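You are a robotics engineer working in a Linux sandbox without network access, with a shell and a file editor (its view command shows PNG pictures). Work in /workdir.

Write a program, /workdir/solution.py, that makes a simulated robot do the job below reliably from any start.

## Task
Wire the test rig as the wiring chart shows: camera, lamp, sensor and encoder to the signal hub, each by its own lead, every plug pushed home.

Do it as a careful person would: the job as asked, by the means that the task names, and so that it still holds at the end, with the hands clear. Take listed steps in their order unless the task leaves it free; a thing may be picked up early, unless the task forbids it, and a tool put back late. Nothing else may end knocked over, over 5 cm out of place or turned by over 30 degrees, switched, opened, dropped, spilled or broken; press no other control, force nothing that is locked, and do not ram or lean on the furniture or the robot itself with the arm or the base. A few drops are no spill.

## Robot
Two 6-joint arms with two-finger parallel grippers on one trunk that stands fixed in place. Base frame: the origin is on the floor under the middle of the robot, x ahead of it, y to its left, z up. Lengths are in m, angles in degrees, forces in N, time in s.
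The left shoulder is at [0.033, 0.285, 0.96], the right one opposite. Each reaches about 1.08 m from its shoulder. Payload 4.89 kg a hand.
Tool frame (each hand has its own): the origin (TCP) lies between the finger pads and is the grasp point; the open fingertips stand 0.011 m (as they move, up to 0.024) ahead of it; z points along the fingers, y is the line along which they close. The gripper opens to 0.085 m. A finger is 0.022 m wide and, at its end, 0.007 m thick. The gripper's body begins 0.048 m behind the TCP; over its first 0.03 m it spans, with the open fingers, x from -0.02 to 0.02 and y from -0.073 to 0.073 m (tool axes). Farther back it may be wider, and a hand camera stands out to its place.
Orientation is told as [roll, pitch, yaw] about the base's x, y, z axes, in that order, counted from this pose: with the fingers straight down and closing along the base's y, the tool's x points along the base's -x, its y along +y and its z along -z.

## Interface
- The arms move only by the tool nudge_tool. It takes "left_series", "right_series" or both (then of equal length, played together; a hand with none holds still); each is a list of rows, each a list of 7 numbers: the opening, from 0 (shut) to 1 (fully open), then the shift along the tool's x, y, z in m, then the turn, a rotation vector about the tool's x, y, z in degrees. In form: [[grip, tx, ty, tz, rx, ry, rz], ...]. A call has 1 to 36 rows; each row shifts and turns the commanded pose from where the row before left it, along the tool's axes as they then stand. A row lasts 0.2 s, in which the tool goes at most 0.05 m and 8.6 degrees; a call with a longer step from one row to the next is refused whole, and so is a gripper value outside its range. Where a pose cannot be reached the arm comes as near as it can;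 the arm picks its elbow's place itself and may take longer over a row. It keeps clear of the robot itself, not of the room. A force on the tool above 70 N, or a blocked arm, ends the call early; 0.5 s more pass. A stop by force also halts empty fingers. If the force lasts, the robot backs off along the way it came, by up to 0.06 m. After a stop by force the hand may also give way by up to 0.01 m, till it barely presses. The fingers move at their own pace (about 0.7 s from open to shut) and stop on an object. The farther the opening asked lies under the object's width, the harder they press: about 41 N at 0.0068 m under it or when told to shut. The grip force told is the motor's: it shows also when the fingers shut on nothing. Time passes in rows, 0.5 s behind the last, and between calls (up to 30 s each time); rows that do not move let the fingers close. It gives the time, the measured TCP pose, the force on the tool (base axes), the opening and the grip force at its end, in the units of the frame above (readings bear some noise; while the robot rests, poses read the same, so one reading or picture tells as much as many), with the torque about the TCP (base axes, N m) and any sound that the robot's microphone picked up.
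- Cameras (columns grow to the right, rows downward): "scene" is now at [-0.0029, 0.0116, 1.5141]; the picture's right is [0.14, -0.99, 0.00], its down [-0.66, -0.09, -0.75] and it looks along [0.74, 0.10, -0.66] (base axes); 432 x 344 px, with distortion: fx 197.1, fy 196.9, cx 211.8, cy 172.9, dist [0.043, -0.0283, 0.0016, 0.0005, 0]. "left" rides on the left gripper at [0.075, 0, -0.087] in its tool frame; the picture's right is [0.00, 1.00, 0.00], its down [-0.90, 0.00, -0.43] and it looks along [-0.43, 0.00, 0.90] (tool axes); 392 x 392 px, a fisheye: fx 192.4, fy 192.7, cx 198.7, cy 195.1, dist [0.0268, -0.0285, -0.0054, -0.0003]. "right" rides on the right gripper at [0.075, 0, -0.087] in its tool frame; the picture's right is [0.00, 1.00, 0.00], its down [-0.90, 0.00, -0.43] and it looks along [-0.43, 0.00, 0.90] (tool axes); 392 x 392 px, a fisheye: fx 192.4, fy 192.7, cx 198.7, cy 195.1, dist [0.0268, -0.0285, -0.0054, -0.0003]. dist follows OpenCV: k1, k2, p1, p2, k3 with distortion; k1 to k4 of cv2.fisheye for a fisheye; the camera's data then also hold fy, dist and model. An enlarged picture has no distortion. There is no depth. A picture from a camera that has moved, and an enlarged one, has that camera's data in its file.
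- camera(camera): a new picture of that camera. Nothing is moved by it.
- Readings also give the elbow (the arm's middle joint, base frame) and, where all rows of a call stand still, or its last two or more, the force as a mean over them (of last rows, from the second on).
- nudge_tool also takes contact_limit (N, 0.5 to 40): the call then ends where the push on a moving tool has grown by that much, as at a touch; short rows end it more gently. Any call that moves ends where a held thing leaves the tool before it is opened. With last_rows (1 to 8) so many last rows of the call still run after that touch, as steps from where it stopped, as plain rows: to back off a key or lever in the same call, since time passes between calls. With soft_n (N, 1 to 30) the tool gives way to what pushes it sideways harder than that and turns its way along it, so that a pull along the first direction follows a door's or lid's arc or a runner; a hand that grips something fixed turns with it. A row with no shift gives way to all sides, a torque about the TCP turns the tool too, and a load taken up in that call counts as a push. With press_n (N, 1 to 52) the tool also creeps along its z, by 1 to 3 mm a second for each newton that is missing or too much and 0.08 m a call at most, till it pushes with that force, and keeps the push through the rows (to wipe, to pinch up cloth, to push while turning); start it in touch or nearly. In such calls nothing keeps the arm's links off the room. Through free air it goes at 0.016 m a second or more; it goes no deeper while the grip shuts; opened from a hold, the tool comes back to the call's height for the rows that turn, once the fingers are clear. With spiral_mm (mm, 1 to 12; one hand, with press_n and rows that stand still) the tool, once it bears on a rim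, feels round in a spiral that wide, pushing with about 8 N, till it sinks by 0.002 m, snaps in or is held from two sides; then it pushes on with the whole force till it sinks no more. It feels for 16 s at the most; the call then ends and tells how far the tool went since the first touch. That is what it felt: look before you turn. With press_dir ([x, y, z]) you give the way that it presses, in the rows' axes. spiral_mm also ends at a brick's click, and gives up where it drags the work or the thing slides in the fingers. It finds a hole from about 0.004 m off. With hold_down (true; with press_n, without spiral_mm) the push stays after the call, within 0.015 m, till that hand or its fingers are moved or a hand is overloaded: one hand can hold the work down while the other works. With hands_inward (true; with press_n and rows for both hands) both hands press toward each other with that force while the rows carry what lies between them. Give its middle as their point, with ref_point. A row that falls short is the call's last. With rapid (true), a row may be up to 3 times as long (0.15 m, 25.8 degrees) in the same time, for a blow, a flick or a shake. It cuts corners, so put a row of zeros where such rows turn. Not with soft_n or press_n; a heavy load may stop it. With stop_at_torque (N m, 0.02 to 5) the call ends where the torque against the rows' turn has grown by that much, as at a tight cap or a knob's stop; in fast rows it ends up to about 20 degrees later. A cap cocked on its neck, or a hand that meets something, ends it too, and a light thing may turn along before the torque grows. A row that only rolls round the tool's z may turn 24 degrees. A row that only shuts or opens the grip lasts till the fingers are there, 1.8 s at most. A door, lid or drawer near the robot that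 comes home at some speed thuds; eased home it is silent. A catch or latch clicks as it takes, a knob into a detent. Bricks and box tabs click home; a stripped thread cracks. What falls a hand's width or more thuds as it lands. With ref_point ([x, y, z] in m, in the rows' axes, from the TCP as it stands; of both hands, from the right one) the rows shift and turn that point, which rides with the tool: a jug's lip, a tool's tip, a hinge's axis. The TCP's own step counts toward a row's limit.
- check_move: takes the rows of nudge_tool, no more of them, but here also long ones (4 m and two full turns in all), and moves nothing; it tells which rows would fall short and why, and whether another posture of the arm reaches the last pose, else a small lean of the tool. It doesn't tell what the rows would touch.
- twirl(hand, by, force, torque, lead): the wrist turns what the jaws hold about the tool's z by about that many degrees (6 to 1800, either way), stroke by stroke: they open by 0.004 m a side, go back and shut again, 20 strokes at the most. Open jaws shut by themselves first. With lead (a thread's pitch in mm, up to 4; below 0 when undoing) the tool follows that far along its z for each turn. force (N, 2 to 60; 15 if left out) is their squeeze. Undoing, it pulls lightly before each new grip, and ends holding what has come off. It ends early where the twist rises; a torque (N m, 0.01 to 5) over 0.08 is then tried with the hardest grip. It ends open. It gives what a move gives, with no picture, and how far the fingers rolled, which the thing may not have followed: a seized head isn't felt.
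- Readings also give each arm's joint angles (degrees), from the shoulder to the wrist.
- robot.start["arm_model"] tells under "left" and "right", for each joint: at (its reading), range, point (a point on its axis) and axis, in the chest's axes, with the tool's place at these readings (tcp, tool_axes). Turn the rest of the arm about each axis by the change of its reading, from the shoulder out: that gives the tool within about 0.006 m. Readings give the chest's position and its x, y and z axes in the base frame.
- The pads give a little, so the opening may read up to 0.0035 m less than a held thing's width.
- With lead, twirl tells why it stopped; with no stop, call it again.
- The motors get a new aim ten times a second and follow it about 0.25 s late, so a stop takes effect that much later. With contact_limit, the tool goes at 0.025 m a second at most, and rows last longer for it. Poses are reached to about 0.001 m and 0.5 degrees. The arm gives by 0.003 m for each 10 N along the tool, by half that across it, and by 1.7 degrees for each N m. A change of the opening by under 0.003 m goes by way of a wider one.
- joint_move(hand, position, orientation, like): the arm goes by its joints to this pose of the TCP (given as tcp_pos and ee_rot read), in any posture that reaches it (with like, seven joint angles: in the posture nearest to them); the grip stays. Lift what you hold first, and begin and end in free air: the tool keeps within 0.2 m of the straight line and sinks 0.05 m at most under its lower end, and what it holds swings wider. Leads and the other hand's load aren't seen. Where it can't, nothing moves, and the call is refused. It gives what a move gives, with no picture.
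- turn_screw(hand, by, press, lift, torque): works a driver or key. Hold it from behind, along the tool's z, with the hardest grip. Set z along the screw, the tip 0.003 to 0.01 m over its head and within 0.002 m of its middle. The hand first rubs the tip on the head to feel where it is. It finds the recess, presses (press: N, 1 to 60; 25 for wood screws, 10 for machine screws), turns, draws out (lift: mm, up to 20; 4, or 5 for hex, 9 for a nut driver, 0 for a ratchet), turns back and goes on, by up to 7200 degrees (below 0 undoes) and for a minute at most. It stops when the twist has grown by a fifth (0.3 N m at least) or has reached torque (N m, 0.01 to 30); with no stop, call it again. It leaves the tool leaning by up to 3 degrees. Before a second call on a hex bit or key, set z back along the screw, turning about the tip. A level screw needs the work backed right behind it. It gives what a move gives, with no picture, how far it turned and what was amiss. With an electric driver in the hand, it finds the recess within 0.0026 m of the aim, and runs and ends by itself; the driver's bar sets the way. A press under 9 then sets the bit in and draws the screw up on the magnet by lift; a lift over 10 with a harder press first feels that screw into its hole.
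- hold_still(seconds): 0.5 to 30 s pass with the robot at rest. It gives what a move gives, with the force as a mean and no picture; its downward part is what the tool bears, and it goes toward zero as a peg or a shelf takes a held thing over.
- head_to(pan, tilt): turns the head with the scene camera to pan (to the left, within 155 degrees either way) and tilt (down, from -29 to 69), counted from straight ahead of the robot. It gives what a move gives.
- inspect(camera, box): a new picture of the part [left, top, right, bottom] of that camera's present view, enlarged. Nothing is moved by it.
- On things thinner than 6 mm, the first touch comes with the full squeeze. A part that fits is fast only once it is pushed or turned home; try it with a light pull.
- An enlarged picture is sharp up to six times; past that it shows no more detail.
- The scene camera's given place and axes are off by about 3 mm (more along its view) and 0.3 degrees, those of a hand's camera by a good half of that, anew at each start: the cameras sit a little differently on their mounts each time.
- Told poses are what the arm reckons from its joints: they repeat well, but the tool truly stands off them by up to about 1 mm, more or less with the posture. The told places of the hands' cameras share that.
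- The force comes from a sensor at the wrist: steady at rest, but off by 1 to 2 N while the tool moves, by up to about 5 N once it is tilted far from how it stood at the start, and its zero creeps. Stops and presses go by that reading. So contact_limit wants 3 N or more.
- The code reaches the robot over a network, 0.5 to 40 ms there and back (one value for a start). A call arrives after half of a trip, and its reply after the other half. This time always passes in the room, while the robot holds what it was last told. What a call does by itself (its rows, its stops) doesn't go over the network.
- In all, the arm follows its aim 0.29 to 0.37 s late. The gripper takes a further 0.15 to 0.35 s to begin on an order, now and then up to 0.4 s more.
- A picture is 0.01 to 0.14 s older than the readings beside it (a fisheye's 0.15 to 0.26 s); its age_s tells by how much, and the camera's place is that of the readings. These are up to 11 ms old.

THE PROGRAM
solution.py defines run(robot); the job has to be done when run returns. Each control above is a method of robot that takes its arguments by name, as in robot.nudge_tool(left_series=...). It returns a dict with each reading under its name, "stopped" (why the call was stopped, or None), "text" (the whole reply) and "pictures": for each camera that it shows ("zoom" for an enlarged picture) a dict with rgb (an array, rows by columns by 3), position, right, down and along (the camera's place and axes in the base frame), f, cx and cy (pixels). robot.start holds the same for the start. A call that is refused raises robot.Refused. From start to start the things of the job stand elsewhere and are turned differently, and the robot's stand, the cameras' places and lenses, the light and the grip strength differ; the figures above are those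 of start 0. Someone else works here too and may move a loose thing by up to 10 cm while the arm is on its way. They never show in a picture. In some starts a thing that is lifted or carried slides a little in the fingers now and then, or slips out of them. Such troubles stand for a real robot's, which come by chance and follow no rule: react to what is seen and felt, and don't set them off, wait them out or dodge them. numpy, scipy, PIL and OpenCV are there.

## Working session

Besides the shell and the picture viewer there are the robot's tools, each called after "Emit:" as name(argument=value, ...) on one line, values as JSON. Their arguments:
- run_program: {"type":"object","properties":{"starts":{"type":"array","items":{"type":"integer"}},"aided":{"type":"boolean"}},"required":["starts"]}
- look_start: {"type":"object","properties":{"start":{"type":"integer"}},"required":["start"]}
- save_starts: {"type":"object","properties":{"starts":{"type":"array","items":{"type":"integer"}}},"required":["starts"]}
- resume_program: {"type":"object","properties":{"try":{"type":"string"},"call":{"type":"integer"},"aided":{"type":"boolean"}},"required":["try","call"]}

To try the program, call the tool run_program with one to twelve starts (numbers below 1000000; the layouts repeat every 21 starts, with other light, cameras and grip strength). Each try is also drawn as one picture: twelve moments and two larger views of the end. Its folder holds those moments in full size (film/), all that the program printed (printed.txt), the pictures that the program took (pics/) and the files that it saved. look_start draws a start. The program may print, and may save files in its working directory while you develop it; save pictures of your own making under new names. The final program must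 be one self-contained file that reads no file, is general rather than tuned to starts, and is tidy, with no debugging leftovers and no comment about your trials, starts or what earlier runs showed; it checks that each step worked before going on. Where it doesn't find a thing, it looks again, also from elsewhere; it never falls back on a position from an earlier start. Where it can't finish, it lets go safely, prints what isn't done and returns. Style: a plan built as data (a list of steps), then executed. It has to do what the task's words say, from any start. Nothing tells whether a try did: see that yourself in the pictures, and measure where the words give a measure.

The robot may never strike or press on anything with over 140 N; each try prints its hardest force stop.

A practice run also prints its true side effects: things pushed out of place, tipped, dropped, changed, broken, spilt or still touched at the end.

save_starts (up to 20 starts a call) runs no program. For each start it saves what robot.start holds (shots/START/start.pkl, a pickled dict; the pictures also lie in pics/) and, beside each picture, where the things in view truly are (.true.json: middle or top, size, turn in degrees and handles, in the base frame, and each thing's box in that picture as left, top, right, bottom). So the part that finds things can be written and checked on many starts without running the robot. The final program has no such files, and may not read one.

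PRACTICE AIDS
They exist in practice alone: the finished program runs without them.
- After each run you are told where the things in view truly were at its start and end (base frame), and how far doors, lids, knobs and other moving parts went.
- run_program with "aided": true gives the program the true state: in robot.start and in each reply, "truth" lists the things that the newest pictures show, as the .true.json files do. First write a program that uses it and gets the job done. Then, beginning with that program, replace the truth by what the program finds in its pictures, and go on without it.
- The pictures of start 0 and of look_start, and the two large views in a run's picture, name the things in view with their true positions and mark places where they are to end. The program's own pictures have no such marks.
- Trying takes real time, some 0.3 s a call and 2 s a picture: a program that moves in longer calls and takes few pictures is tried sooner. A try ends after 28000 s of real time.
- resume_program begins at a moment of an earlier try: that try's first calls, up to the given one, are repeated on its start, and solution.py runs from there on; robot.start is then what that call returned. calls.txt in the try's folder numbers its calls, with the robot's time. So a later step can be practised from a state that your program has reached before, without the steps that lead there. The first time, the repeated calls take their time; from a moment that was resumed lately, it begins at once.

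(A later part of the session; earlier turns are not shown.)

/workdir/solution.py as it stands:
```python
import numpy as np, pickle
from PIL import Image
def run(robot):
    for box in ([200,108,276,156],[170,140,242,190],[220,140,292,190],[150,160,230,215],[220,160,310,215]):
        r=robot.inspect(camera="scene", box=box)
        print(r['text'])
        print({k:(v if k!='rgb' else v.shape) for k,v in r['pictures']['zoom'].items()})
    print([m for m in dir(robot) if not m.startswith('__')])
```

View /tmp/m.png

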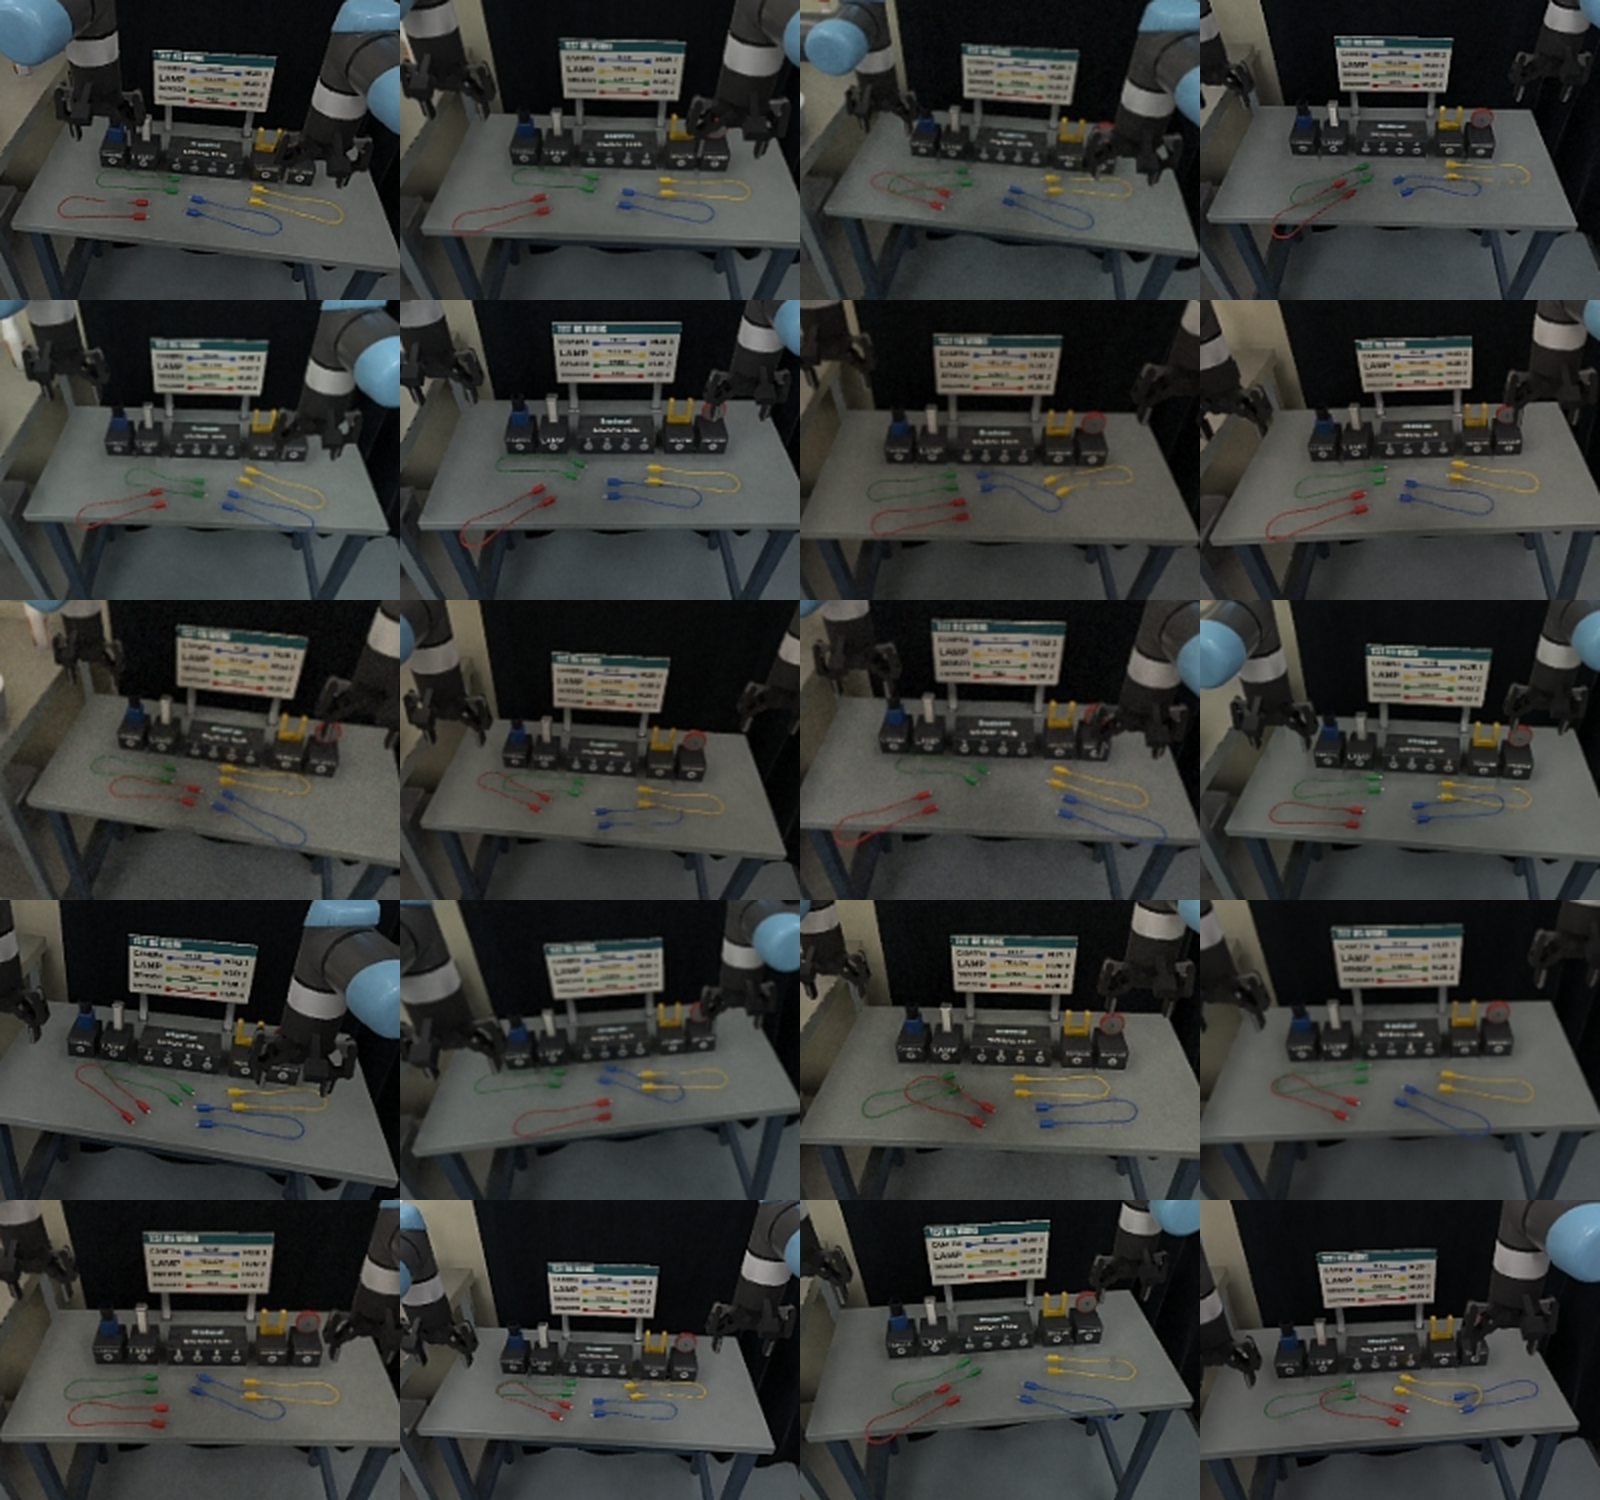

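```bash
mkdir -p /workdir/dev && cd /workdir && cat > dev/lib0.py <<'EOF'
import numpy as np, cv2, pickle, time, os
from scipy.spatial.transform import Rotation as Rot
R0 = np.diag([-1.0, 1.0, -1.0])
def rpy(r,p,y): return Rot.from_euler('xyz',[r,p,y],degrees=True).as_matrix() @ R0
class Bot:
    def __init__(s, robot):
        s.r=robot; s.last=dict(robot.start); s.grip={'left':1.0,'right':1.0}
    def upd(s, rep):
        s.last.update(rep); return rep
    def pose(s,h):
        return np.array(s.last[h+'_tcp_pos']), rpy(*s.last[h+'_ee_rot'])
    def rows(s,h,wps,grip=None,v=0.045,w=8.0):
        p,R=s.pose(h); out=[]
        g=s.grip[h] if grip is None else grip
        s.grip[h]=g
        for q,Q in wps:
            q=np.array(q,float)
            rv=Rot.from_matrix(R.T@Q).as_rotvec()
            n=max(1,int(np.ceil(max(np.linalg.norm(q-p)/v,np.degrees(np.linalg.norm(rv))/w))))
            for i in range(n):
                out.append([g,*map(float,R.T@(q-p)/n),*map(float,np.degrees(rv)/n)])
                R=R@Rot.from_rotvec(rv/n).as_matrix()
            p=q
        return out
    def go(s,h,wps,grip=None,v=0.045,w=8.0,**kw):
        rows=s.rows(h,wps,grip,v,w)
        for i in range(0,len(rows),36):
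            rep=s.upd(s.r.nudge_tool(**{h+'_series':rows[i:i+36]},**kw))
        return rep
    def show(s,h,tag=''):
        l=s.last
        print(tag,'t',l['clock'],l[h+'_tcp_pos'],l[h+'_ee_rot'],'F',l[h+'_contact_force'],'T',l[h+'_torque'],'gap',l[h+'_finger_gap'],l[h+'_gripper_force'],'stop',l['stopped'],l[h+'_joint angles'])
EOF
cat dev/lib0.py > solution.py; cat >> solution.py <<'EOF'
def run(robot):
    b=Bot(robot)
    print(os.getcwd())
    rep=b.go('right',[([0.5,-0.40,1.1],rpy(0,0,0))]); print(rep['text']); print(rep.keys(), rep['pictures'].keys())
    b.go('left',[([0.5,0.40,1.1],rpy(0,0,0))]); b.show('left')
    for box in ([200,108,276,156],[170,140,242,190],[220,140,292,190]):
        robot.inspect(camera="scene", box=box)
    for p,a in (([0.74,0.05,0.92],(0,0,0)),([0.76,0.05,0.85],(0,-25,0)),([0.78,0.12,0.82],(0,-25,0)),([0.78,0.0,0.82],(0,-25,0))):
        b.go('left',[(p,rpy(*a))]); b.show('left')
        robot.camera(camera='left')
        rep=robot.inspect(camera='left',box=[130,130,260,260]); print(rep['text'])
    robot.inspect(camera="scene", box=[170,120,260,200])
EOF
```

```text
(no output)
```

Emit:
run_program(starts=[0])

```text
start 0: the program ran to its end; ended at 12 s after 18 calls; force stops 0; side effects: none; picture: runs/004_start0/film.png
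truly, at the start (base frame, m): blue lead middle [0.682, -0.098, 0.743]; blue plug middle [0.728, 0.022, 0.747], turned 170.0 degrees; blue plug middle [0.68, 0.031, 0.747], turned 170.0 degrees; yellow lead middle [0.745, -0.258, 0.743]; yellow plug middle [0.789, -0.137, 0.747], turned 171.0 degrees; yellow plug middle [0.742, -0.129, 0.747], turned 171.0 degrees; green lead middle [0.778, 0.22, 0.743]; green plug middle [0.75, 0.095, 0.747], turned -2.0 degrees; green plug middle [0.798, 0.093, 0.747], turned -2.0 degrees; red lead middle [0.665, 0.292, 0.743]; red plug middle [0.648, 0.164, 0.747], turned 3.0 degrees; red plug middle [0.696, 0.167, 0.747], turned 3.0 degrees
truly, at the end (base frame, m): blue lead middle [0.682, -0.098, 0.743]; blue plug middle [0.728, 0.022, 0.747], turned 170.0 degrees; blue plug middle [0.68, 0.031, 0.747], turned 170.0 degrees; yellow lead middle [0.745, -0.258, 0.743]; yellow plug middle [0.789, -0.137, 0.747], turned 171.0 degrees; yellow plug middle [0.742, -0.129, 0.747], turned 171.0 degrees; green lead middle [0.778, 0.22, 0.743]; green plug middle [0.75, 0.095, 0.747], turned -2.0 degrees; green plug middle [0.798, 0.093, 0.747], turned -2.0 degrees; red lead middle [0.665, 0.292, 0.743]; red plug middle [0.648, 0.164, 0.747], turned 3.0 degrees; red plug middle [0.696, 0.167, 0.747], turned 3.0 degrees
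/workdir/runs/004_start0
clock: 1.9
left_tcp_pos: [0.5273, 0.1906, 1.094]
left_ee_rot: [-0.1, 0.1, 0.0]
left_contact_force: [-0.4, 0.2, 0.2]
left_torque: [-0.04, -0.06, 0.0]
left_finger_gap: 0.0853
left_gripper_force: 0.0
left_joint angles: [11.2, 1.9, 0.0, 95.2, 97.1, 89.9, 11.1]
left_elbow: [0.0731, 0.4101, 1.3851]
right_tcp_pos: [0.5, -0.3999, 1.1005]
right_ee_rot: [0.2, -0.1, 0.0]
right_contact_force: [-0.2, 0.2, -0.8]
right_torque: [-0.03, -0.03, -0.01]
right_finger_gap: 0.0853
right_gripper_force: 0.1
right_joint angles: [-15.2, -9.7, 0.0, 105.0, 95.5, 89.8, -15.2]
right_elbow: [-0.0071, -0.3951, 1.3789]
right joints allow a turn about the tool's z of: [190.0, -160.0]
chest position: [-0.0, -0.0001, 0.96]
chest axes: [[1.0, -0.0001, 0.0], [0.0001, 1.0, 0.0], [0.0, 0.0, 1.0]]
head pan, tilt: [7.9, 41.5]
dict_keys(['stopped', 'text', 'clock', 'left_tcp_pos', 'left_ee_rot', 'left_contact_force', 'left_torque', 'left_finger_gap', 'left_gripper_force', 'left_joint angles', 'left_elbow', 'right_tcp_pos', 'right_ee_rot', 'right_contact_force', 'right_torque', 'right_finger_gap', 'right_gripper_force', 'right_joint angles', 'right_elbow', "right joints allow a turn about the tool's z of", 'chest position', 'chest axes', 'head pan, tilt', 'pictures']) dict_keys([])
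 t 3.5 [0.4996, 0.4004, 1.1006] [-0.3, 0.0, 0.0] F [-0.5, -0.1, 0.0] T [0.02, -0.07, -0.02] gap 0.0853 0.1 stop None [-15.4, -9.7, 0.0, 105.0, 95.3, 89.7, -15.4]
 t 7.3 [0.7408, 0.0517, 0.9182] [0.4, 0.0, 0.0] F [-0.9, -0.1, 0.2] T [0.02, -0.1, -0.01] gap 0.0853 0.0 stop None [18.6, 42.6, 0.0, 64.1, 106.5, 90.4, 18.5]
2.79 times; it has an f, cx and cy of its own
 t 8.9 [0.7603, 0.05, 0.8497] [0.0, -25.1, 0.0] F [-2.3, 0.3, -0.4] T [-0.01, -0.32, -0.02] gap 0.0853 0.0 stop None [20.8, 43.0, 0.0, 85.1, 151.7, 98.6, 19.0]
2.79 times; it has an f, cx and cy of its own
 t 10.9 [0.7795, 0.1184, 0.8197] [0.0, -25.1, 0.0] F [-2.3, 0.8, -0.8] T [-0.08, -0.35, -0.06] gap 0.0853 0.2 stop None [14.8, 44.1, 0.0, 89.0, 157.4, 96.2, 13.4]
2.79 times; it has an f, cx and cy of its own
 t 12.3 [0.7796, 0.0003, 0.8195] [0.0, -24.9, -0.1] F [-2.2, 0.5, -0.4] T [-0.03, -0.33, -0.04] gap 0.0853 0.1 stop None [23.9, 50.2, 0.0, 76.0, 149.2, 99.8, 21.8]
2.79 times; it has an f, cx and cy of its own
```

```bash
cd /workdir; ls runs/004_start0/pics; cat > dev/mont.py <<'EOF'
import sys
from PIL import Image
def mont(fs,cols,out='/tmp/m.png',scale=1.0):
    ims=[Image.open(f).convert('RGB') if isinstance(f,str) else Image.fromarray(f) for f in fs]
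    if scale!=1: ims=[i.resize((int(i.width*scale),int(i.height*scale)),Image.LANCZOS) for i in ims]
    w=max(i.width for i in ims); h=max(i.height for i in ims)
    im=Image.new('RGB',(w*cols,h*((len(ims)+cols-1)//cols)))
    for k,i in enumerate(ims): im.paste(i,(w*(k%cols),h*(k//cols)))
    im.save(out)
if __name__=='__main__':
    mont(sys.argv[3:],int(sys.argv[1]),scale=float(sys.argv[2]))
EOF
python3 dev/mont.py 4 1 $(ls runs/004_start0/pics/*.png | tail -n +4)
```

```text
000_left.json
000_left.png
000_right.json
000_right.png
000_scene.json
000_scene.png
003_zoom.json
003_zoom.png
004_zoom.json
004_zoom.png
005_zoom.json
005_zoom.png
008_left.json
008_left.png
009_zoom.json
009_zoom.png
011_left.json
011_left.png
012_zoom.json
012_zoom.png
014_left.json
014_left.png
015_zoom.json
015_zoom.png
018_left.json
018_left.png
019_zoom.json
019_zoom.png
020_zoom.json
020_zoom.png
```

View /tmp/m.png

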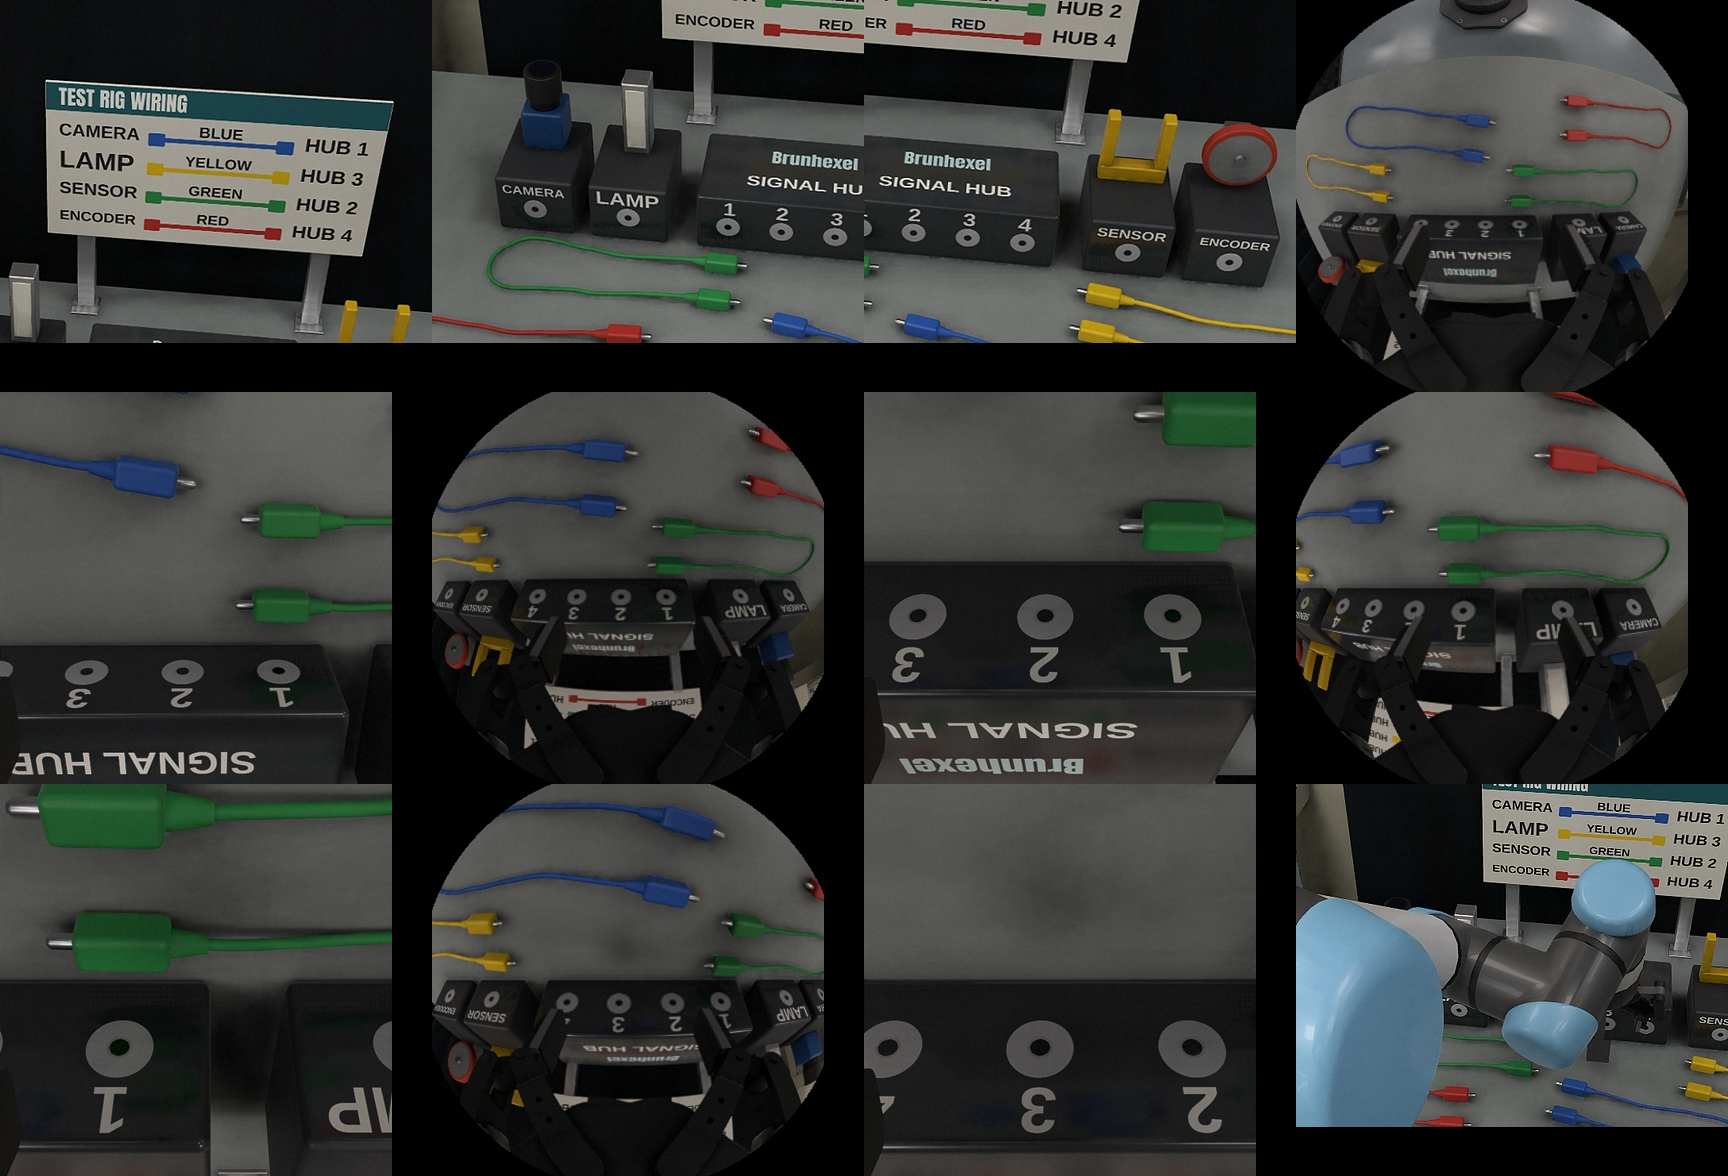

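```bash
cd /workdir && cat > dev/cam.py <<'EOF'
import numpy as np, cv2, json
from PIL import Image
def load(f):
    d=json.load(open(f.replace('.png','.json'))); 
    for k in ('position','right','down','along'): d[k]=np.array(d[k])
    d['rgb']=np.array(Image.open(f).convert('RGB')); return d
def axes(p): return np.stack([p['right'],p['down'],p['along']],1)
def rays(p,uv):
    uv=np.atleast_2d(np.asarray(uv,float))
    x=(uv[:,0]-p['cx'])/p['f']; y=(uv[:,1]-p['cy'])/p.get('fy',p['f'])
    m=p.get('model')
    if m=='fisheye':
        k=p['dist']; rd=np.hypot(x,y); th=rd.copy()
        for _ in range(12): th=rd/(1+k[0]*th**2+k[1]*th**4+k[2]*th**6+k[3]*th**8)
        s=np.sin(th)/np.maximum(rd,1e-9); d=np.stack([x*s,y*s,np.cos(th)],1)
    else:
        if m=='radial':
            q=cv2.undistortPoints(np.stack([x,y],1)[:,None],np.eye(3),np.array(p['dist']))[:,0]; x,y=q.T
        d=np.stack([x,y,np.ones_like(x)],1); d/=np.linalg.norm(d,axis=1)[:,None]
    return d@axes(p).T
def proj(p,X):
    c=(np.atleast_2d(X)-p['position'])@axes(p); m=p.get('model')
    if m=='fisheye':
        k=p['dist']; r=np.hypot(c[:,0],c[:,1]); th=np.arctan2(r,c[:,2]); s=th*(1+k[0]*th**2+k[1]*th**4+k[2]*th**6+k[3]*th**8)/np.maximum(r,1e-9)
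        x,y=c[:,0]*s,c[:,1]*s
    else:
        x,y=c[:,0]/c[:,2],c[:,1]/c[:,2]
        if m=='radial':
            k1,k2,p1,p2,k3=p['dist']; r2=x*x+y*y; s=1+k1*r2+k2*r2**2+k3*r2**3
            x,y=x*s+2*p1*x*y+p2*(r2+2*x*x), y*s+p1*(r2+2*y*y)+2*p2*x*y
    return np.stack([x*p['f']+p['cx'],y*p.get('fy',p['f'])+p['cy']],1)
def tri(obs):
    A=np.zeros((3,3)); b=np.zeros(3)
    for p,uv in obs:
        d=rays(p,uv)[0]; M=np.eye(3)-np.outer(d,d); A+=M; b+=M@p['position']
    X=np.linalg.solve(A,b)
    return X,[np.round(proj(p,X)[0]-uv,1) for p,uv in obs]
def onplane(p,uv,P,n):
    d=rays(p,uv); n=np.array(n,float); t=((np.array(P)-p['position'])@n)/(d@n); return p['position']+d*t[:,None]
def rect(p,O,U,V,w,h):
    """image of the plane O+u*U+v*V, (U,V per pixel)"""
    u,v=np.meshgrid(np.arange(w),np.arange(h))
    X=np.array(O)+u.reshape(-1,1)*np.array(U)+v.reshape(-1,1)*np.array(V)
    m=proj(p,X).reshape(h,w,2).astype(np.float32)
    return cv2.remap(p['rgb'],m[...,0],m[...,1],cv2.INTER_CUBIC)
EOF
cat > /tmp/a.py <<'EOF'
import sys; sys.path.insert(0,'/workdir/dev')
from cam import *; from mont import mont
np.set_printoptions(precision=4,suppress=True)
D='runs/004_start0/pics/'
z={i:load(D+'%03d_zoom.png'%i) for i in (3,4,5,9,12,15,19)}
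print({k:v for k,v in z[12].items() if k!='rgb'})
h1=tri([(z[9],(278.5,671-392)),(z[12],(1172.5-864,616-392)),(z[15],(119,1047.5-784))]); print(h1)
h2=tri([(z[9],(183,671-392)),(z[12],(1045-864,616-392)),(z[19],(1192-864,1047-784))]); print(h2)
h3=tri([(z[9],(87,671-392)),(z[12],(917.5-864,616-392)),(z[19],(1040-864,1047.5-784))]); print(h3)
x=h1[0][0]
for n,k,uv in (('cam',4,(535-432,209)),('lamp',4,(628-432,217)),('1',4,(728-432,227)),('2',4,(781-432,232)),('3',4,(835-432,237)),('4',5,(1022-864,242)),('sens',5,(1127-864,252)),('enc',5,(1229-864,262))):
    print(n,onplane(z[k],uv,h1[0],[0,0,1]))
ims=[rect(z[k],[x,0.30,0.90],[0,-0.0005,0],[0,0,-0.0005],1000,340) for k in (4,5)]
ims.append(rect(z[12],[x,0.12,0.82],[0,-0.00015,0],[0,0,-0.00015],1000,560))
ims.append(rect(z[15],[0.72,0.02,0.7475],[0,0.00015,0],[0.00015,0,0],1000,700))
mont(ims,2)
EOF
python3 /tmp/a.py
```

```text
{'position': array([0.6558, 0.0502, 0.8968]), 'right': array([ 0.0009,  1.    , -0.0002]), 'down': array([ 0.6355, -0.0004,  0.772 ]), 'along': array([ 0.772 , -0.0008, -0.6355]), 'f': 536.6, 'cx': 207.9, 'cy': 196.2, 'age_s': 0.21}
(array([0.825 , 0.0895, 0.7718]), [array([-0.4, -0.5]), array([0.4, 0.3]), array([0.2, 0.5])])
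(array([0.8249, 0.0398, 0.7716]), [array([-0.5, -0.3]), array([ 0.7, -0.1]), array([-0.1,  0.5])])
(array([ 0.8242, -0.01  ,  0.7722]), [array([-0.5, -0.3]), array([0.6, 0. ]), array([0.1, 0.4])])
cam [[0.8226 0.269  0.7718]]
lamp [[0.8235 0.179  0.7718]]
1 [[0.8224 0.0836 0.7718]]
2 [[0.8223 0.0337 0.7718]]
3 [[ 0.8223 -0.0165  0.7718]]
4 [[ 0.823  -0.0665  0.7718]]
sens [[ 0.8226 -0.1615  0.7718]]
enc [[ 0.8218 -0.252   0.7718]]
```

View /tmp/m.png

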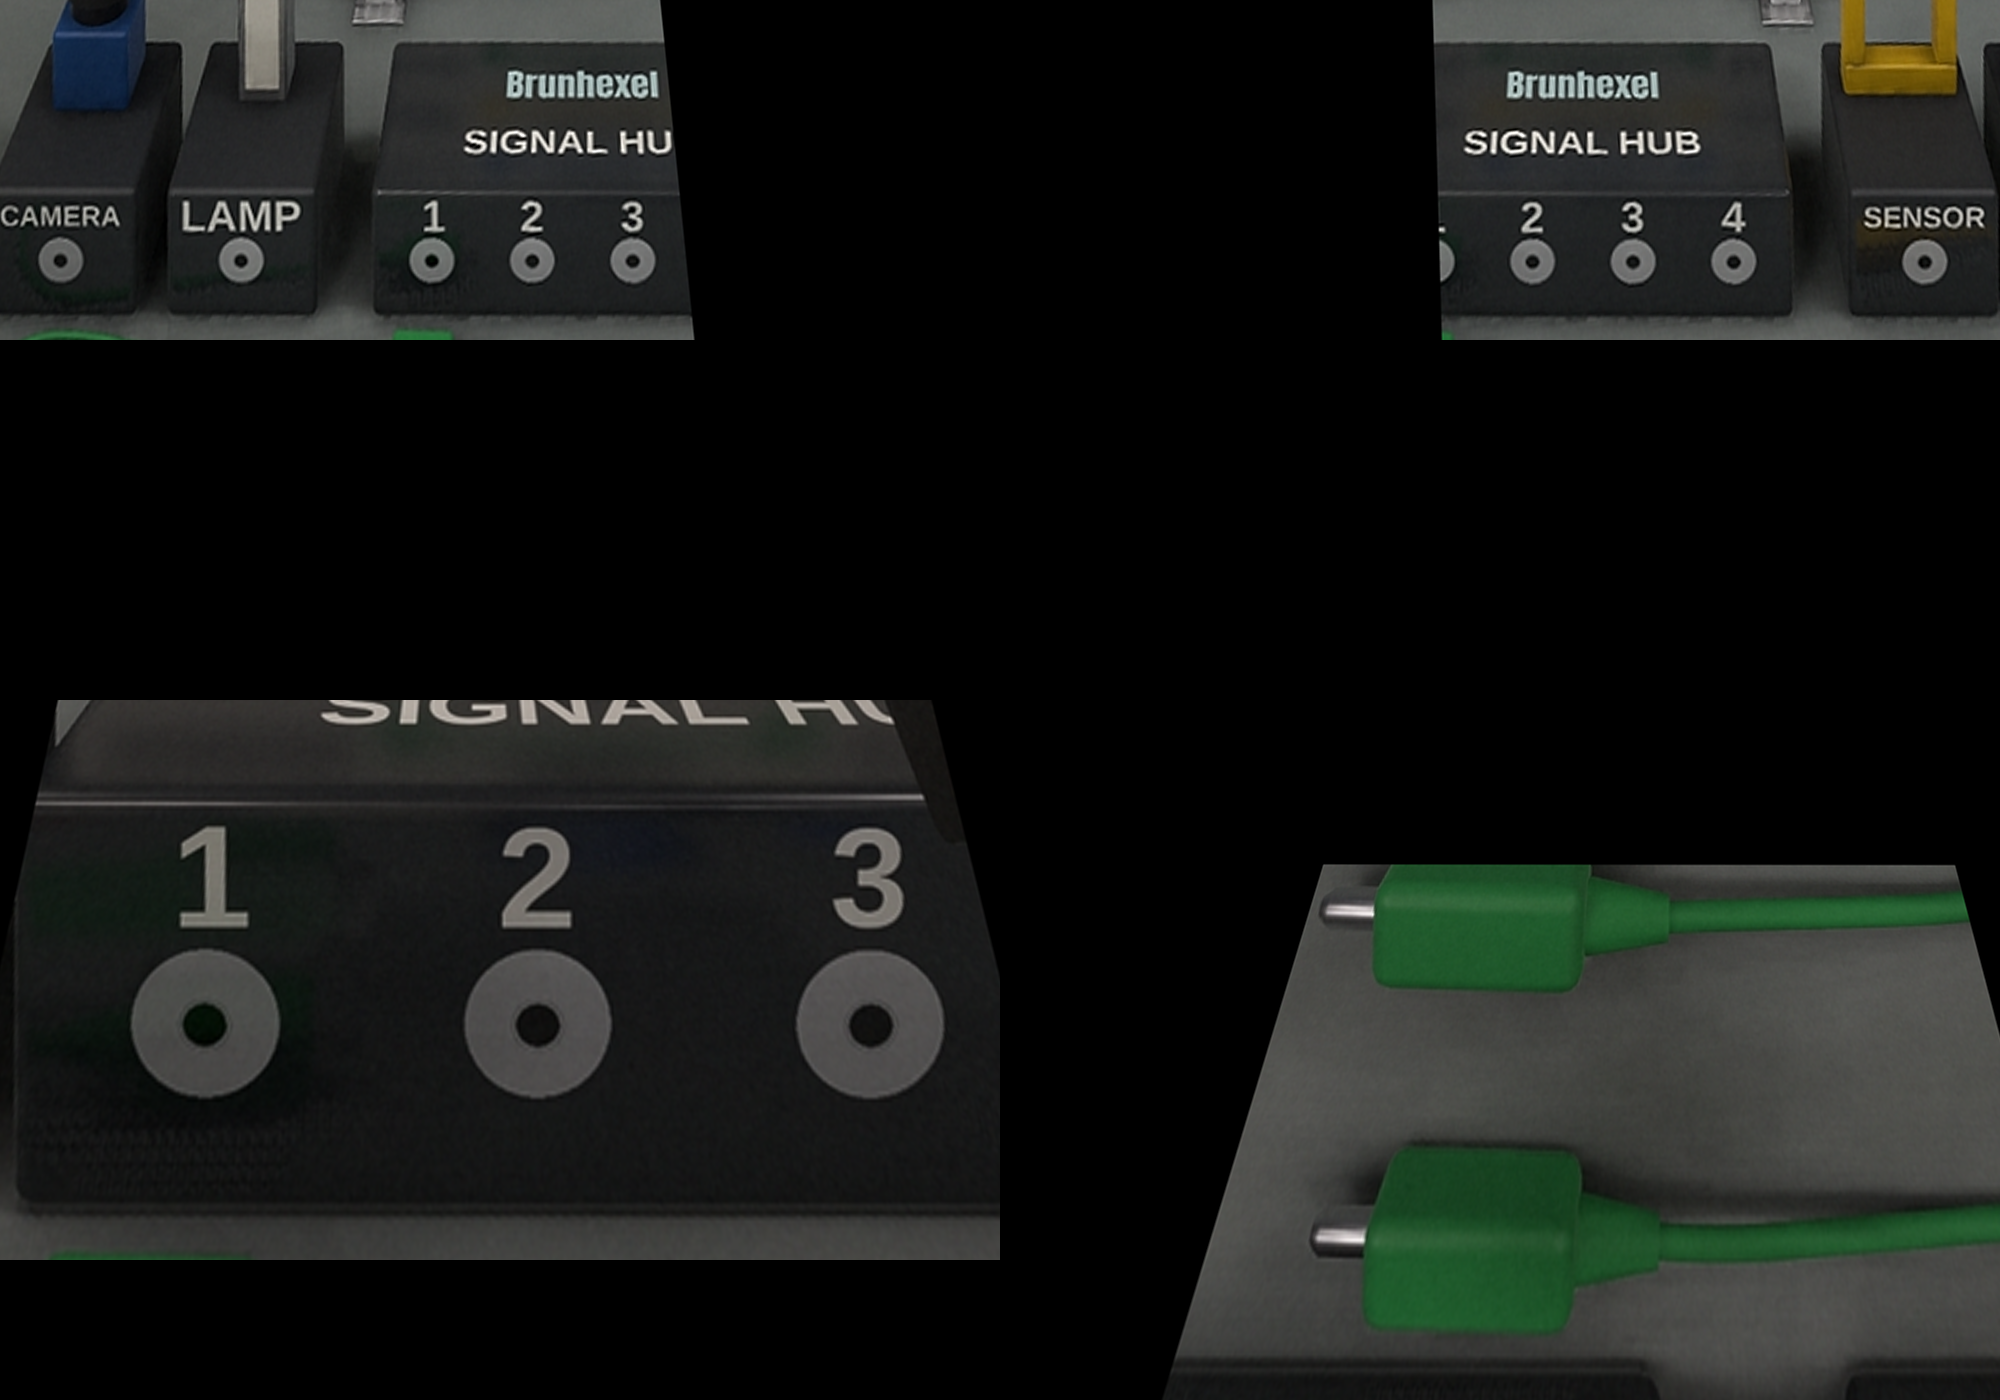

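```bash
cd /workdir && cat dev/lib0.py > solution.py; cat >> solution.py <<'EOF'
def run(robot):
    b=Bot(robot)
    h='left'; th=15
    b.go('right',[([0.55,-0.40,1.05],rpy(0,0,0))])
    yaw=-92; d=np.array([np.cos(np.radians(yaw)),np.sin(np.radians(yaw)),0])
    c=np.array([0.750,0.095,0.7475])+0.001*d
    R=rpy(0,-th,yaw)
    low=0.024*np.cos(np.radians(th))+0.011*np.sin(np.radians(th))
    tcp=c-0.002*d; tcp[2]=0.740+low+0.0015
    tcp-=d*(tcp[2]-c[2])*np.tan(np.radians(th))
    b.go(h,[(tcp+[0,0,0.08],R)],grip=0.38); b.show(h,'above')
    robot.camera(camera=h)
    b.go(h,[(tcp+[0,0,0.01],R)]); b.show(h,'near')
    b.go(h,[(tcp,R)],contact_limit=5); b.show(h,'down')
    robot.inspect(camera=h,box=[150,190,250,290])
    rep=b.upd(robot.nudge_tool(left_series=[[0,0,0,0,0,0,0]])); b.grip[h]=0; b.show(h,'shut')
    robot.inspect(camera=h,box=[150,190,250,290])
    robot.camera(camera=h)
    p,Rm=b.pose(h)
    tip_t=Rm.T@(c+0.025*d-p); print('tip in tool',tip_t)
    b.go(h,[(tcp+[0,0,0.04],R)],v=0.02); b.show(h,'lifted')
    robot.inspect(camera=h,box=[150,190,250,290])
    S=np.array([0.8235,0.038,0.770]); R=rpy(0,-th,0)
    q=S-R@tip_t
    b.go(h,[(q+[-0.04,0,0.02],R),(q+[-0.008,0,0.0],R)],v=0.02); b.show(h,'front')
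    robot.inspect(camera=h,box=[150,190,250,290])
    robot.camera(camera=h)
    for i in range(14):
        rep=b.go(h,[(q+[-0.004+0.0015*i,0,0.0],R)]); b.show(h,'step %d'%i)
        print([l for l in rep['text'].split('\n') if not l.startswith(('left','right','chest','head','clock'))])
        if rep['left_contact_force'][0]<-25: break
    robot.inspect(camera=h,box=[150,190,250,290])
    p,Rm=b.pose(h)
    for i in range(4):
        rep=b.go(h,[(p+[-0.0015*(i+1),0,0.0],R)]); b.show(h,'back %d'%i)
        print([l for l in rep['text'].split('\n') if not l.startswith(('left','right','chest','head','clock'))])
        if rep['left_contact_force'][0]>0: break
    rep=b.upd(robot.nudge_tool(left_series=[[0.35,0,0,0,0,0,0]])); b.grip[h]=0.35; b.show(h,'open')
    b.go(h,[(p+[-0.03,0,0.08],R)],v=0.02)
    robot.camera(camera=h)
    b.go(h,[([0.55,0.40,1.05],rpy(0,0,0))])
    rep=robot.inspect(camera='scene',box=[170,150,260,210])
    print(rep['truth'])
EOF
```

```text
(no output)
```

Emit:
run_program(starts=[0], aided=true)

```text
start 0: the program ran to its end; ended at 34 s after 37 calls; force stops 0; side effects: none; picture: runs/005_start0/film.png
truly, at the start (base frame, m): blue lead middle [0.682, -0.098, 0.743]; blue plug middle [0.728, 0.022, 0.747], turned 170.0 degrees; blue plug middle [0.68, 0.031, 0.747], turned 170.0 degrees; yellow lead middle [0.745, -0.258, 0.743]; yellow plug middle [0.789, -0.137, 0.747], turned 171.0 degrees; yellow plug middle [0.742, -0.129, 0.747], turned 171.0 degrees; green lead middle [0.778, 0.22, 0.743]; green plug middle [0.75, 0.095, 0.747], turned -2.0 degrees; green plug middle [0.798, 0.093, 0.747], turned -2.0 degrees; red lead middle [0.665, 0.292, 0.743]; red plug middle [0.648, 0.164, 0.747], turned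 3.0 degrees; red plug middle [0.696, 0.167, 0.747], turned 3.0 degrees
truly, at the end (base frame, m): blue lead middle [0.682, -0.098, 0.743]; blue plug middle [0.728, 0.022, 0.747], turned 170.0 degrees; blue plug middle [0.68, 0.031, 0.747], turned 170.0 degrees; yellow lead middle [0.745, -0.258, 0.743]; yellow plug middle [0.789, -0.137, 0.747], turned 171.0 degrees; yellow plug middle [0.742, -0.129, 0.747], turned 171.0 degrees; green lead middle [0.7, 0.124, 0.752]; green plug middle [0.805, 0.039, 0.77], turned 90.0 degrees; green plug middle [0.8, 0.088, 0.747], turned 38.0 degrees; red lead middle [0.665, 0.292, 0.743]; red plug middle [0.648, 0.164, 0.747], turned 3.0 degrees; red plug middle [0.696, 0.167, 0.747], turned 4.0 degrees; wash bowl middle [0.7, 0.62, 0.938], turned 180.0 degrees
9.0]
[]
back 2 t 27.0 [0.802, 0.0392, 0.7889] [0.1, -15.5, 0.1] F [-0.3, 21.3, -5.8] T [0.37, -0.09, 0.52] gap 0.0151 40.7 stop None [19.5, 53.5, 0.0, 69.9, 138.0, 95.2, 18.9]
[]
back 3 t 27.8 [0.7989, 0.0393, 0.789] [-0.4, -15.5, 0.1] F [7.6, 18.5, -6.3] T [0.33, -0.17, 0.54] gap 0.0151 40.4 stop None [19.4, 53.0, 0.0, 70.9, 138.7, 94.7, 18.8]
[]
open t 29.9 [0.7989, 0.0395, 0.7892] [-0.4, -15.3, 0.2] F [-1.6, 0.4, -0.3] T [-0.04, -0.24, -0.05] gap 0.03 0.1 stop None [19.4, 53.1, 0.0, 70.8, 138.4, 94.7, 18.9]
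[{'name': 'blue lead', 'centre': [0.682, -0.098, 0.743], 'corners': [[0.686, -0.185, 0.742], [0.723, -0.001, 0.747], [0.676, 0.007, 0.747], [0.647, -0.173, 0.742]], 'top_z': 0.747}, {'name': 'blue plug', 'centre': [0.728, 0.022, 0.747], 'size': [0.015, 0.015, 0.052], 'yaw': 170.0, 'tilt': 90, 'foot_top_z': [0.74, 0.755]}, {'name': 'blue plug', 'centre': [0.68, 0.031, 0.747], 'size': [0.015, 0.015, 0.052], 'yaw': 170.0, 'tilt': 90, 'foot_top_z': [0.74, 0.755]}, {'name': 'yellow lead', 'centre': [0.745, -0.258, 0.743], 'corners': [[0.756, -0.337, 0.742], [0.785, -0.161, 0.747], [0.738, -0.153, 0.747], [0.707, -0.331, 0.742]], 'top_z': 0.747}, {'name': 'yellow plug', 'centre': [0.789, -0.137, 0.747], 'size': [0.015, 0.015, 0.052], 'yaw': 171.0, 'tilt': 90, 'foot_top_z': [0.74, 0.755]}, {'name': 'yellow plug', 'centre': [0.742, -0.129, 0.747], 'size': [0.015, 0.015, 0.052], 'yaw': 171.0, 'tilt': 90, 'foot_top_z': [0.74, 0.755]}, {'name': 'green lead', 'centre': [0.7, 0.124, 0.752], 'corners': [[0.782, 0.039, 0.77], [0.786, 0.107, 0.747], [0.66, 0.193, 0.754], [0.626, 0.14, 0.744]], 'top_z': 0.77}, {'name': 'green plug', 'centre': [0.805, 0.039, 0.77], 'size': [0.015, 0.015, 0.052], 'yaw': 90.0, 'tilt': 90, 'foot_top_z': [0.762, 0.778]}, {'name': 'green plug', 'centre': [0.8, 0.088, 0.747], 'size': [0.015, 0.015, 0.052], 'yaw': 38.0, 'tilt': 90, 'foot_top_z': [0.74, 0.755]}, {'name': 'red lead', 'centre': [0.665, 0.292, 0.743], 'corners': [[0.647, 0.188, 0.747], [0.694, 0.191, 0.747], [0.684, 0.369, 0.742], [0.634, 0.369, 0.742]], 'top_z': 0.747}, {'name': 'red plug', 'centre': [0.648, 0.164, 0.747], 'size': [0.015, 0.015, 0.052], 'yaw': 3.0, 'tilt': 90, 'foot_top_z': [0.74, 0.755]}, {'name': 'red plug', 'centre': [0.696, 0.167, 0.747], 'size': [0.015, 0.015, 0.052], 'yaw': 4.0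, 'tilt': 90, 'foot_top_z': [0.74, 0.755]}, {'name': 'wash bowl', 'centre': [0.7, 0.62, 0.938], 'size': [0.176, 0.172, 0.076], 'yaw': 180.0, 'tilt': 0, 'foot_top_z': [0.9, 0.976]}]
```

```bash
cd /workdir; cut -c1-170 runs/005_start0/printed.txt | grep -v '^\[\]' | head -40; python3 dev/mont.py 4 1 $(ls runs/005_start0/pics/*.png | tail -n +4)
```

```text
above t 4.9 [0.7507, 0.1013, 0.8476] [-0.1, -15.1, -91.9] F [-1.0, -0.4, -0.5] T [0.04, -0.1, 0.01] gap 0.0324 0.1 stop None [9.8, 42.5, 0.0, 77.5, 122.0, 75.0, -81.8]
near t 6.0 [0.7503, 0.1014, 0.7779] [0.2, -15.0, -92.0] F [-0.2, -0.4, 0.3] T [0.09, 0.01, -0.02] gap 0.0324 0.1 stop None [9.8, 47.7, 0.0, 79.8, 129.8, 75.2, -81.8]
down t 7.0 [0.7504, 0.1014, 0.7671] [0.2, -15.0, -92.0] F [-0.8, -0.2, 0.3] T [0.05, -0.09, 0.0] gap 0.0324 0.1 stop None [9.8, 48.6, 0.0, 80.0, 130.9, 75.2, -81.8]
shut t 8.5 [0.7504, 0.1014, 0.767] [0.2, -15.0, -92.0] F [-0.5, 0.2, 0.6] T [0.0, -0.05, -0.02] gap 0.0149 40.9 stop None [9.8, 48.6, 0.0, 80.0, 130.9, 75.2, -81.8]
tip in tool [-0.02625874 -0.00027143  0.02722311]
lifted t 9.8 [0.7503, 0.1016, 0.8071] [-0.3, -15.1, -92.3] F [-0.5, -0.2, -0.7] T [0.03, -0.04, -0.04] gap 0.0149 40.5 stop None [9.8, 45.5, 0.0, 78.7, 125.9, 75.0, -82.4
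front t 13.3 [0.7834, 0.0384, 0.7896] [0.3, -15.2, 0.1] F [-1.9, 0.4, -0.7] T [-0.05, -0.29, -0.02] gap 0.0151 41.0 stop None [20.0, 51.7, 0.0, 73.4, 139.3, 95.4, 19.4]
step 0 t 14.2 [0.7867, 0.038, 0.7894] [0.2, -14.7, 0.1] F [-1.7, 0.5, -0.6] T [-0.06, -0.24, -0.03] gap 0.0151 41.1 stop None [19.9, 52.1, 0.0, 72.3, 138.2, 95.2, 19.3]
step 1 t 15.0 [0.7885, 0.0385, 0.7894] [-0.2, -15.3, 0.2] F [-1.9, 0.1, -0.6] T [0.0, -0.29, -0.01] gap 0.0151 41.0 stop None [19.7, 52.1, 0.0, 72.7, 139.3, 94.9, 19.2]
step 2 t 15.9 [0.7908, 0.039, 0.7893] [-0.3, -14.8, -0.3] F [-1.8, 0.3, -0.7] T [-0.03, -0.27, -0.01] gap 0.0151 40.8 stop None [19.5, 52.3, 0.0, 71.9, 138.3, 94.6, 18.6]
step 3 t 16.7 [0.7915, 0.0375, 0.7899] [0.3, -15.1, 0.0] F [-1.2, 0.1, -0.9] T [-0.01, -0.2, -0.02] gap 0.0151 40.2 stop None [19.8, 52.5, 0.0, 71.6, 138.2, 95.3, 19.2]
step 4 t 17.7 [0.7929, 0.0391, 0.7895] [0.4, -14.7, 0.1] F [-4.6, 6.7, 0.0] T [0.28, -0.18, 0.25] gap 0.0149 40.7 stop None [19.7, 52.7, 0.0, 71.1, 137.5, 95.3, 19.2]
step 5 t 18.6 [0.7942, 0.0394, 0.789] [0.1, -15.0, 0.0] F [-5.5, 4.7, 0.0] T [0.11, -0.2, 0.15] gap 0.0149 40.0 stop None [19.6, 52.7, 0.0, 71.2, 138.1, 95.1, 19.0]
step 6 t 19.4 [0.7954, 0.0393, 0.7893] [0.3, -14.8, 0.1] F [-7.5, 7.5, -1.5] T [0.15, -0.09, 0.21] gap 0.0149 41.0 stop None [19.6, 52.9, 0.0, 70.7, 137.5, 95.2, 19.1]
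step 7 t 20.2 [0.7971, 0.0394, 0.7891] [-0.2, -14.9, 0.4] F [-10.2, 9.8, -1.7] T [0.14, -0.08, 0.24] gap 0.0149 40.6 stop None [19.5, 53.0, 0.0, 70.6, 137.8, 94.9, 19.2]
step 8 t 21.1 [0.7979, 0.0394, 0.7893] [0.1, -14.9, 0.1] F [-13.1, 12.6, -0.8] T [0.2, -0.09, 0.34] gap 0.0149 40.9 stop None [19.5, 53.2, 0.0, 70.2, 137.4, 95.0, 19.0]
step 9 t 21.9 [0.8009, 0.0391, 0.7895] [0.3, -14.8, 0.2] F [-10.3, 15.7, -2.5] T [0.29, -0.02, 0.42] gap 0.0149 41.0 stop None [19.5, 53.5, 0.0, 69.4, 136.9, 95.2, 19.1]
['heard: snap']
step 10 t 22.8 [0.8021, 0.0396, 0.789] [-0.1, -15.2, -0.1] F [-11.1, 17.1, -2.8] T [0.23, -0.02, 0.42] gap 0.0149 41.3 stop None [19.3, 53.5, 0.0, 69.7, 137.6, 94.8, 18.7
step 11 t 23.6 [0.8023, 0.0393, 0.7893] [0.3, -14.7, 0.1] F [-18.8, 22.5, -1.1] T [0.33, 0.02, 0.5] gap 0.0149 41.1 stop None [19.4, 53.8, 0.0, 69.0, 136.5, 95.1, 19.0]
step 12 t 24.4 [0.8023, 0.0392, 0.7893] [0.3, -14.7, 0.0] F [-26.0, 25.2, -0.1] T [0.46, 0.09, 0.59] gap 0.0151 40.7 stop None [19.4, 53.8, 0.0, 68.9, 136.4, 95.1, 18.8]
back 0 t 25.3 [0.8022, 0.0394, 0.7891] [-0.1, -15.1, 0.0] F [-21.5, 24.7, -0.6] T [0.45, 0.23, 0.62] gap 0.0151 41.2 stop None [19.4, 53.6, 0.0, 69.5, 137.4, 94.9, 18.7]
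back 1 t 26.1 [0.8021, 0.0392, 0.789] [-0.1, -15.2, 0.3] F [-12.9, 23.7, -3.3] T [0.45, 0.11, 0.54] gap 0.0151 41.0 stop None [19.4, 53.6, 0.0, 69.7, 137.7, 95.0, 19.0]
back 2 t 27.0 [0.802, 0.0392, 0.7889] [0.1, -15.5, 0.1] F [-0.3, 21.3, -5.8] T [0.37, -0.09, 0.52] gap 0.0151 40.7 stop None [19.5, 53.5, 0.0, 69.9, 138.0, 95.2, 18.9]
back 3 t 27.8 [0.7989, 0.0393, 0.789] [-0.4, -15.5, 0.1] F [7.6, 18.5, -6.3] T [0.33, -0.17, 0.54] gap 0.0151 40.4 stop None [19.4, 53.0, 0.0, 70.9, 138.7, 94.7, 18.8]
open t 29.9 [0.7989, 0.0395, 0.7892] [-0.4, -15.3, 0.2] F [-1.6, 0.4, -0.3] T [-0.04, -0.24, -0.05] gap 0.03 0.1 stop None [19.4, 53.1, 0.0, 70.8, 138.4, 94.7, 18.9]
[{'name': 'blue lead', 'centre': [0.682, -0.098, 0.743], 'corners': [[0.686, -0.185, 0.742], [0.723, -0.001, 0.747], [0.676, 0.007, 0.747], [0.647, -0.173, 0.742]], 'top_
```

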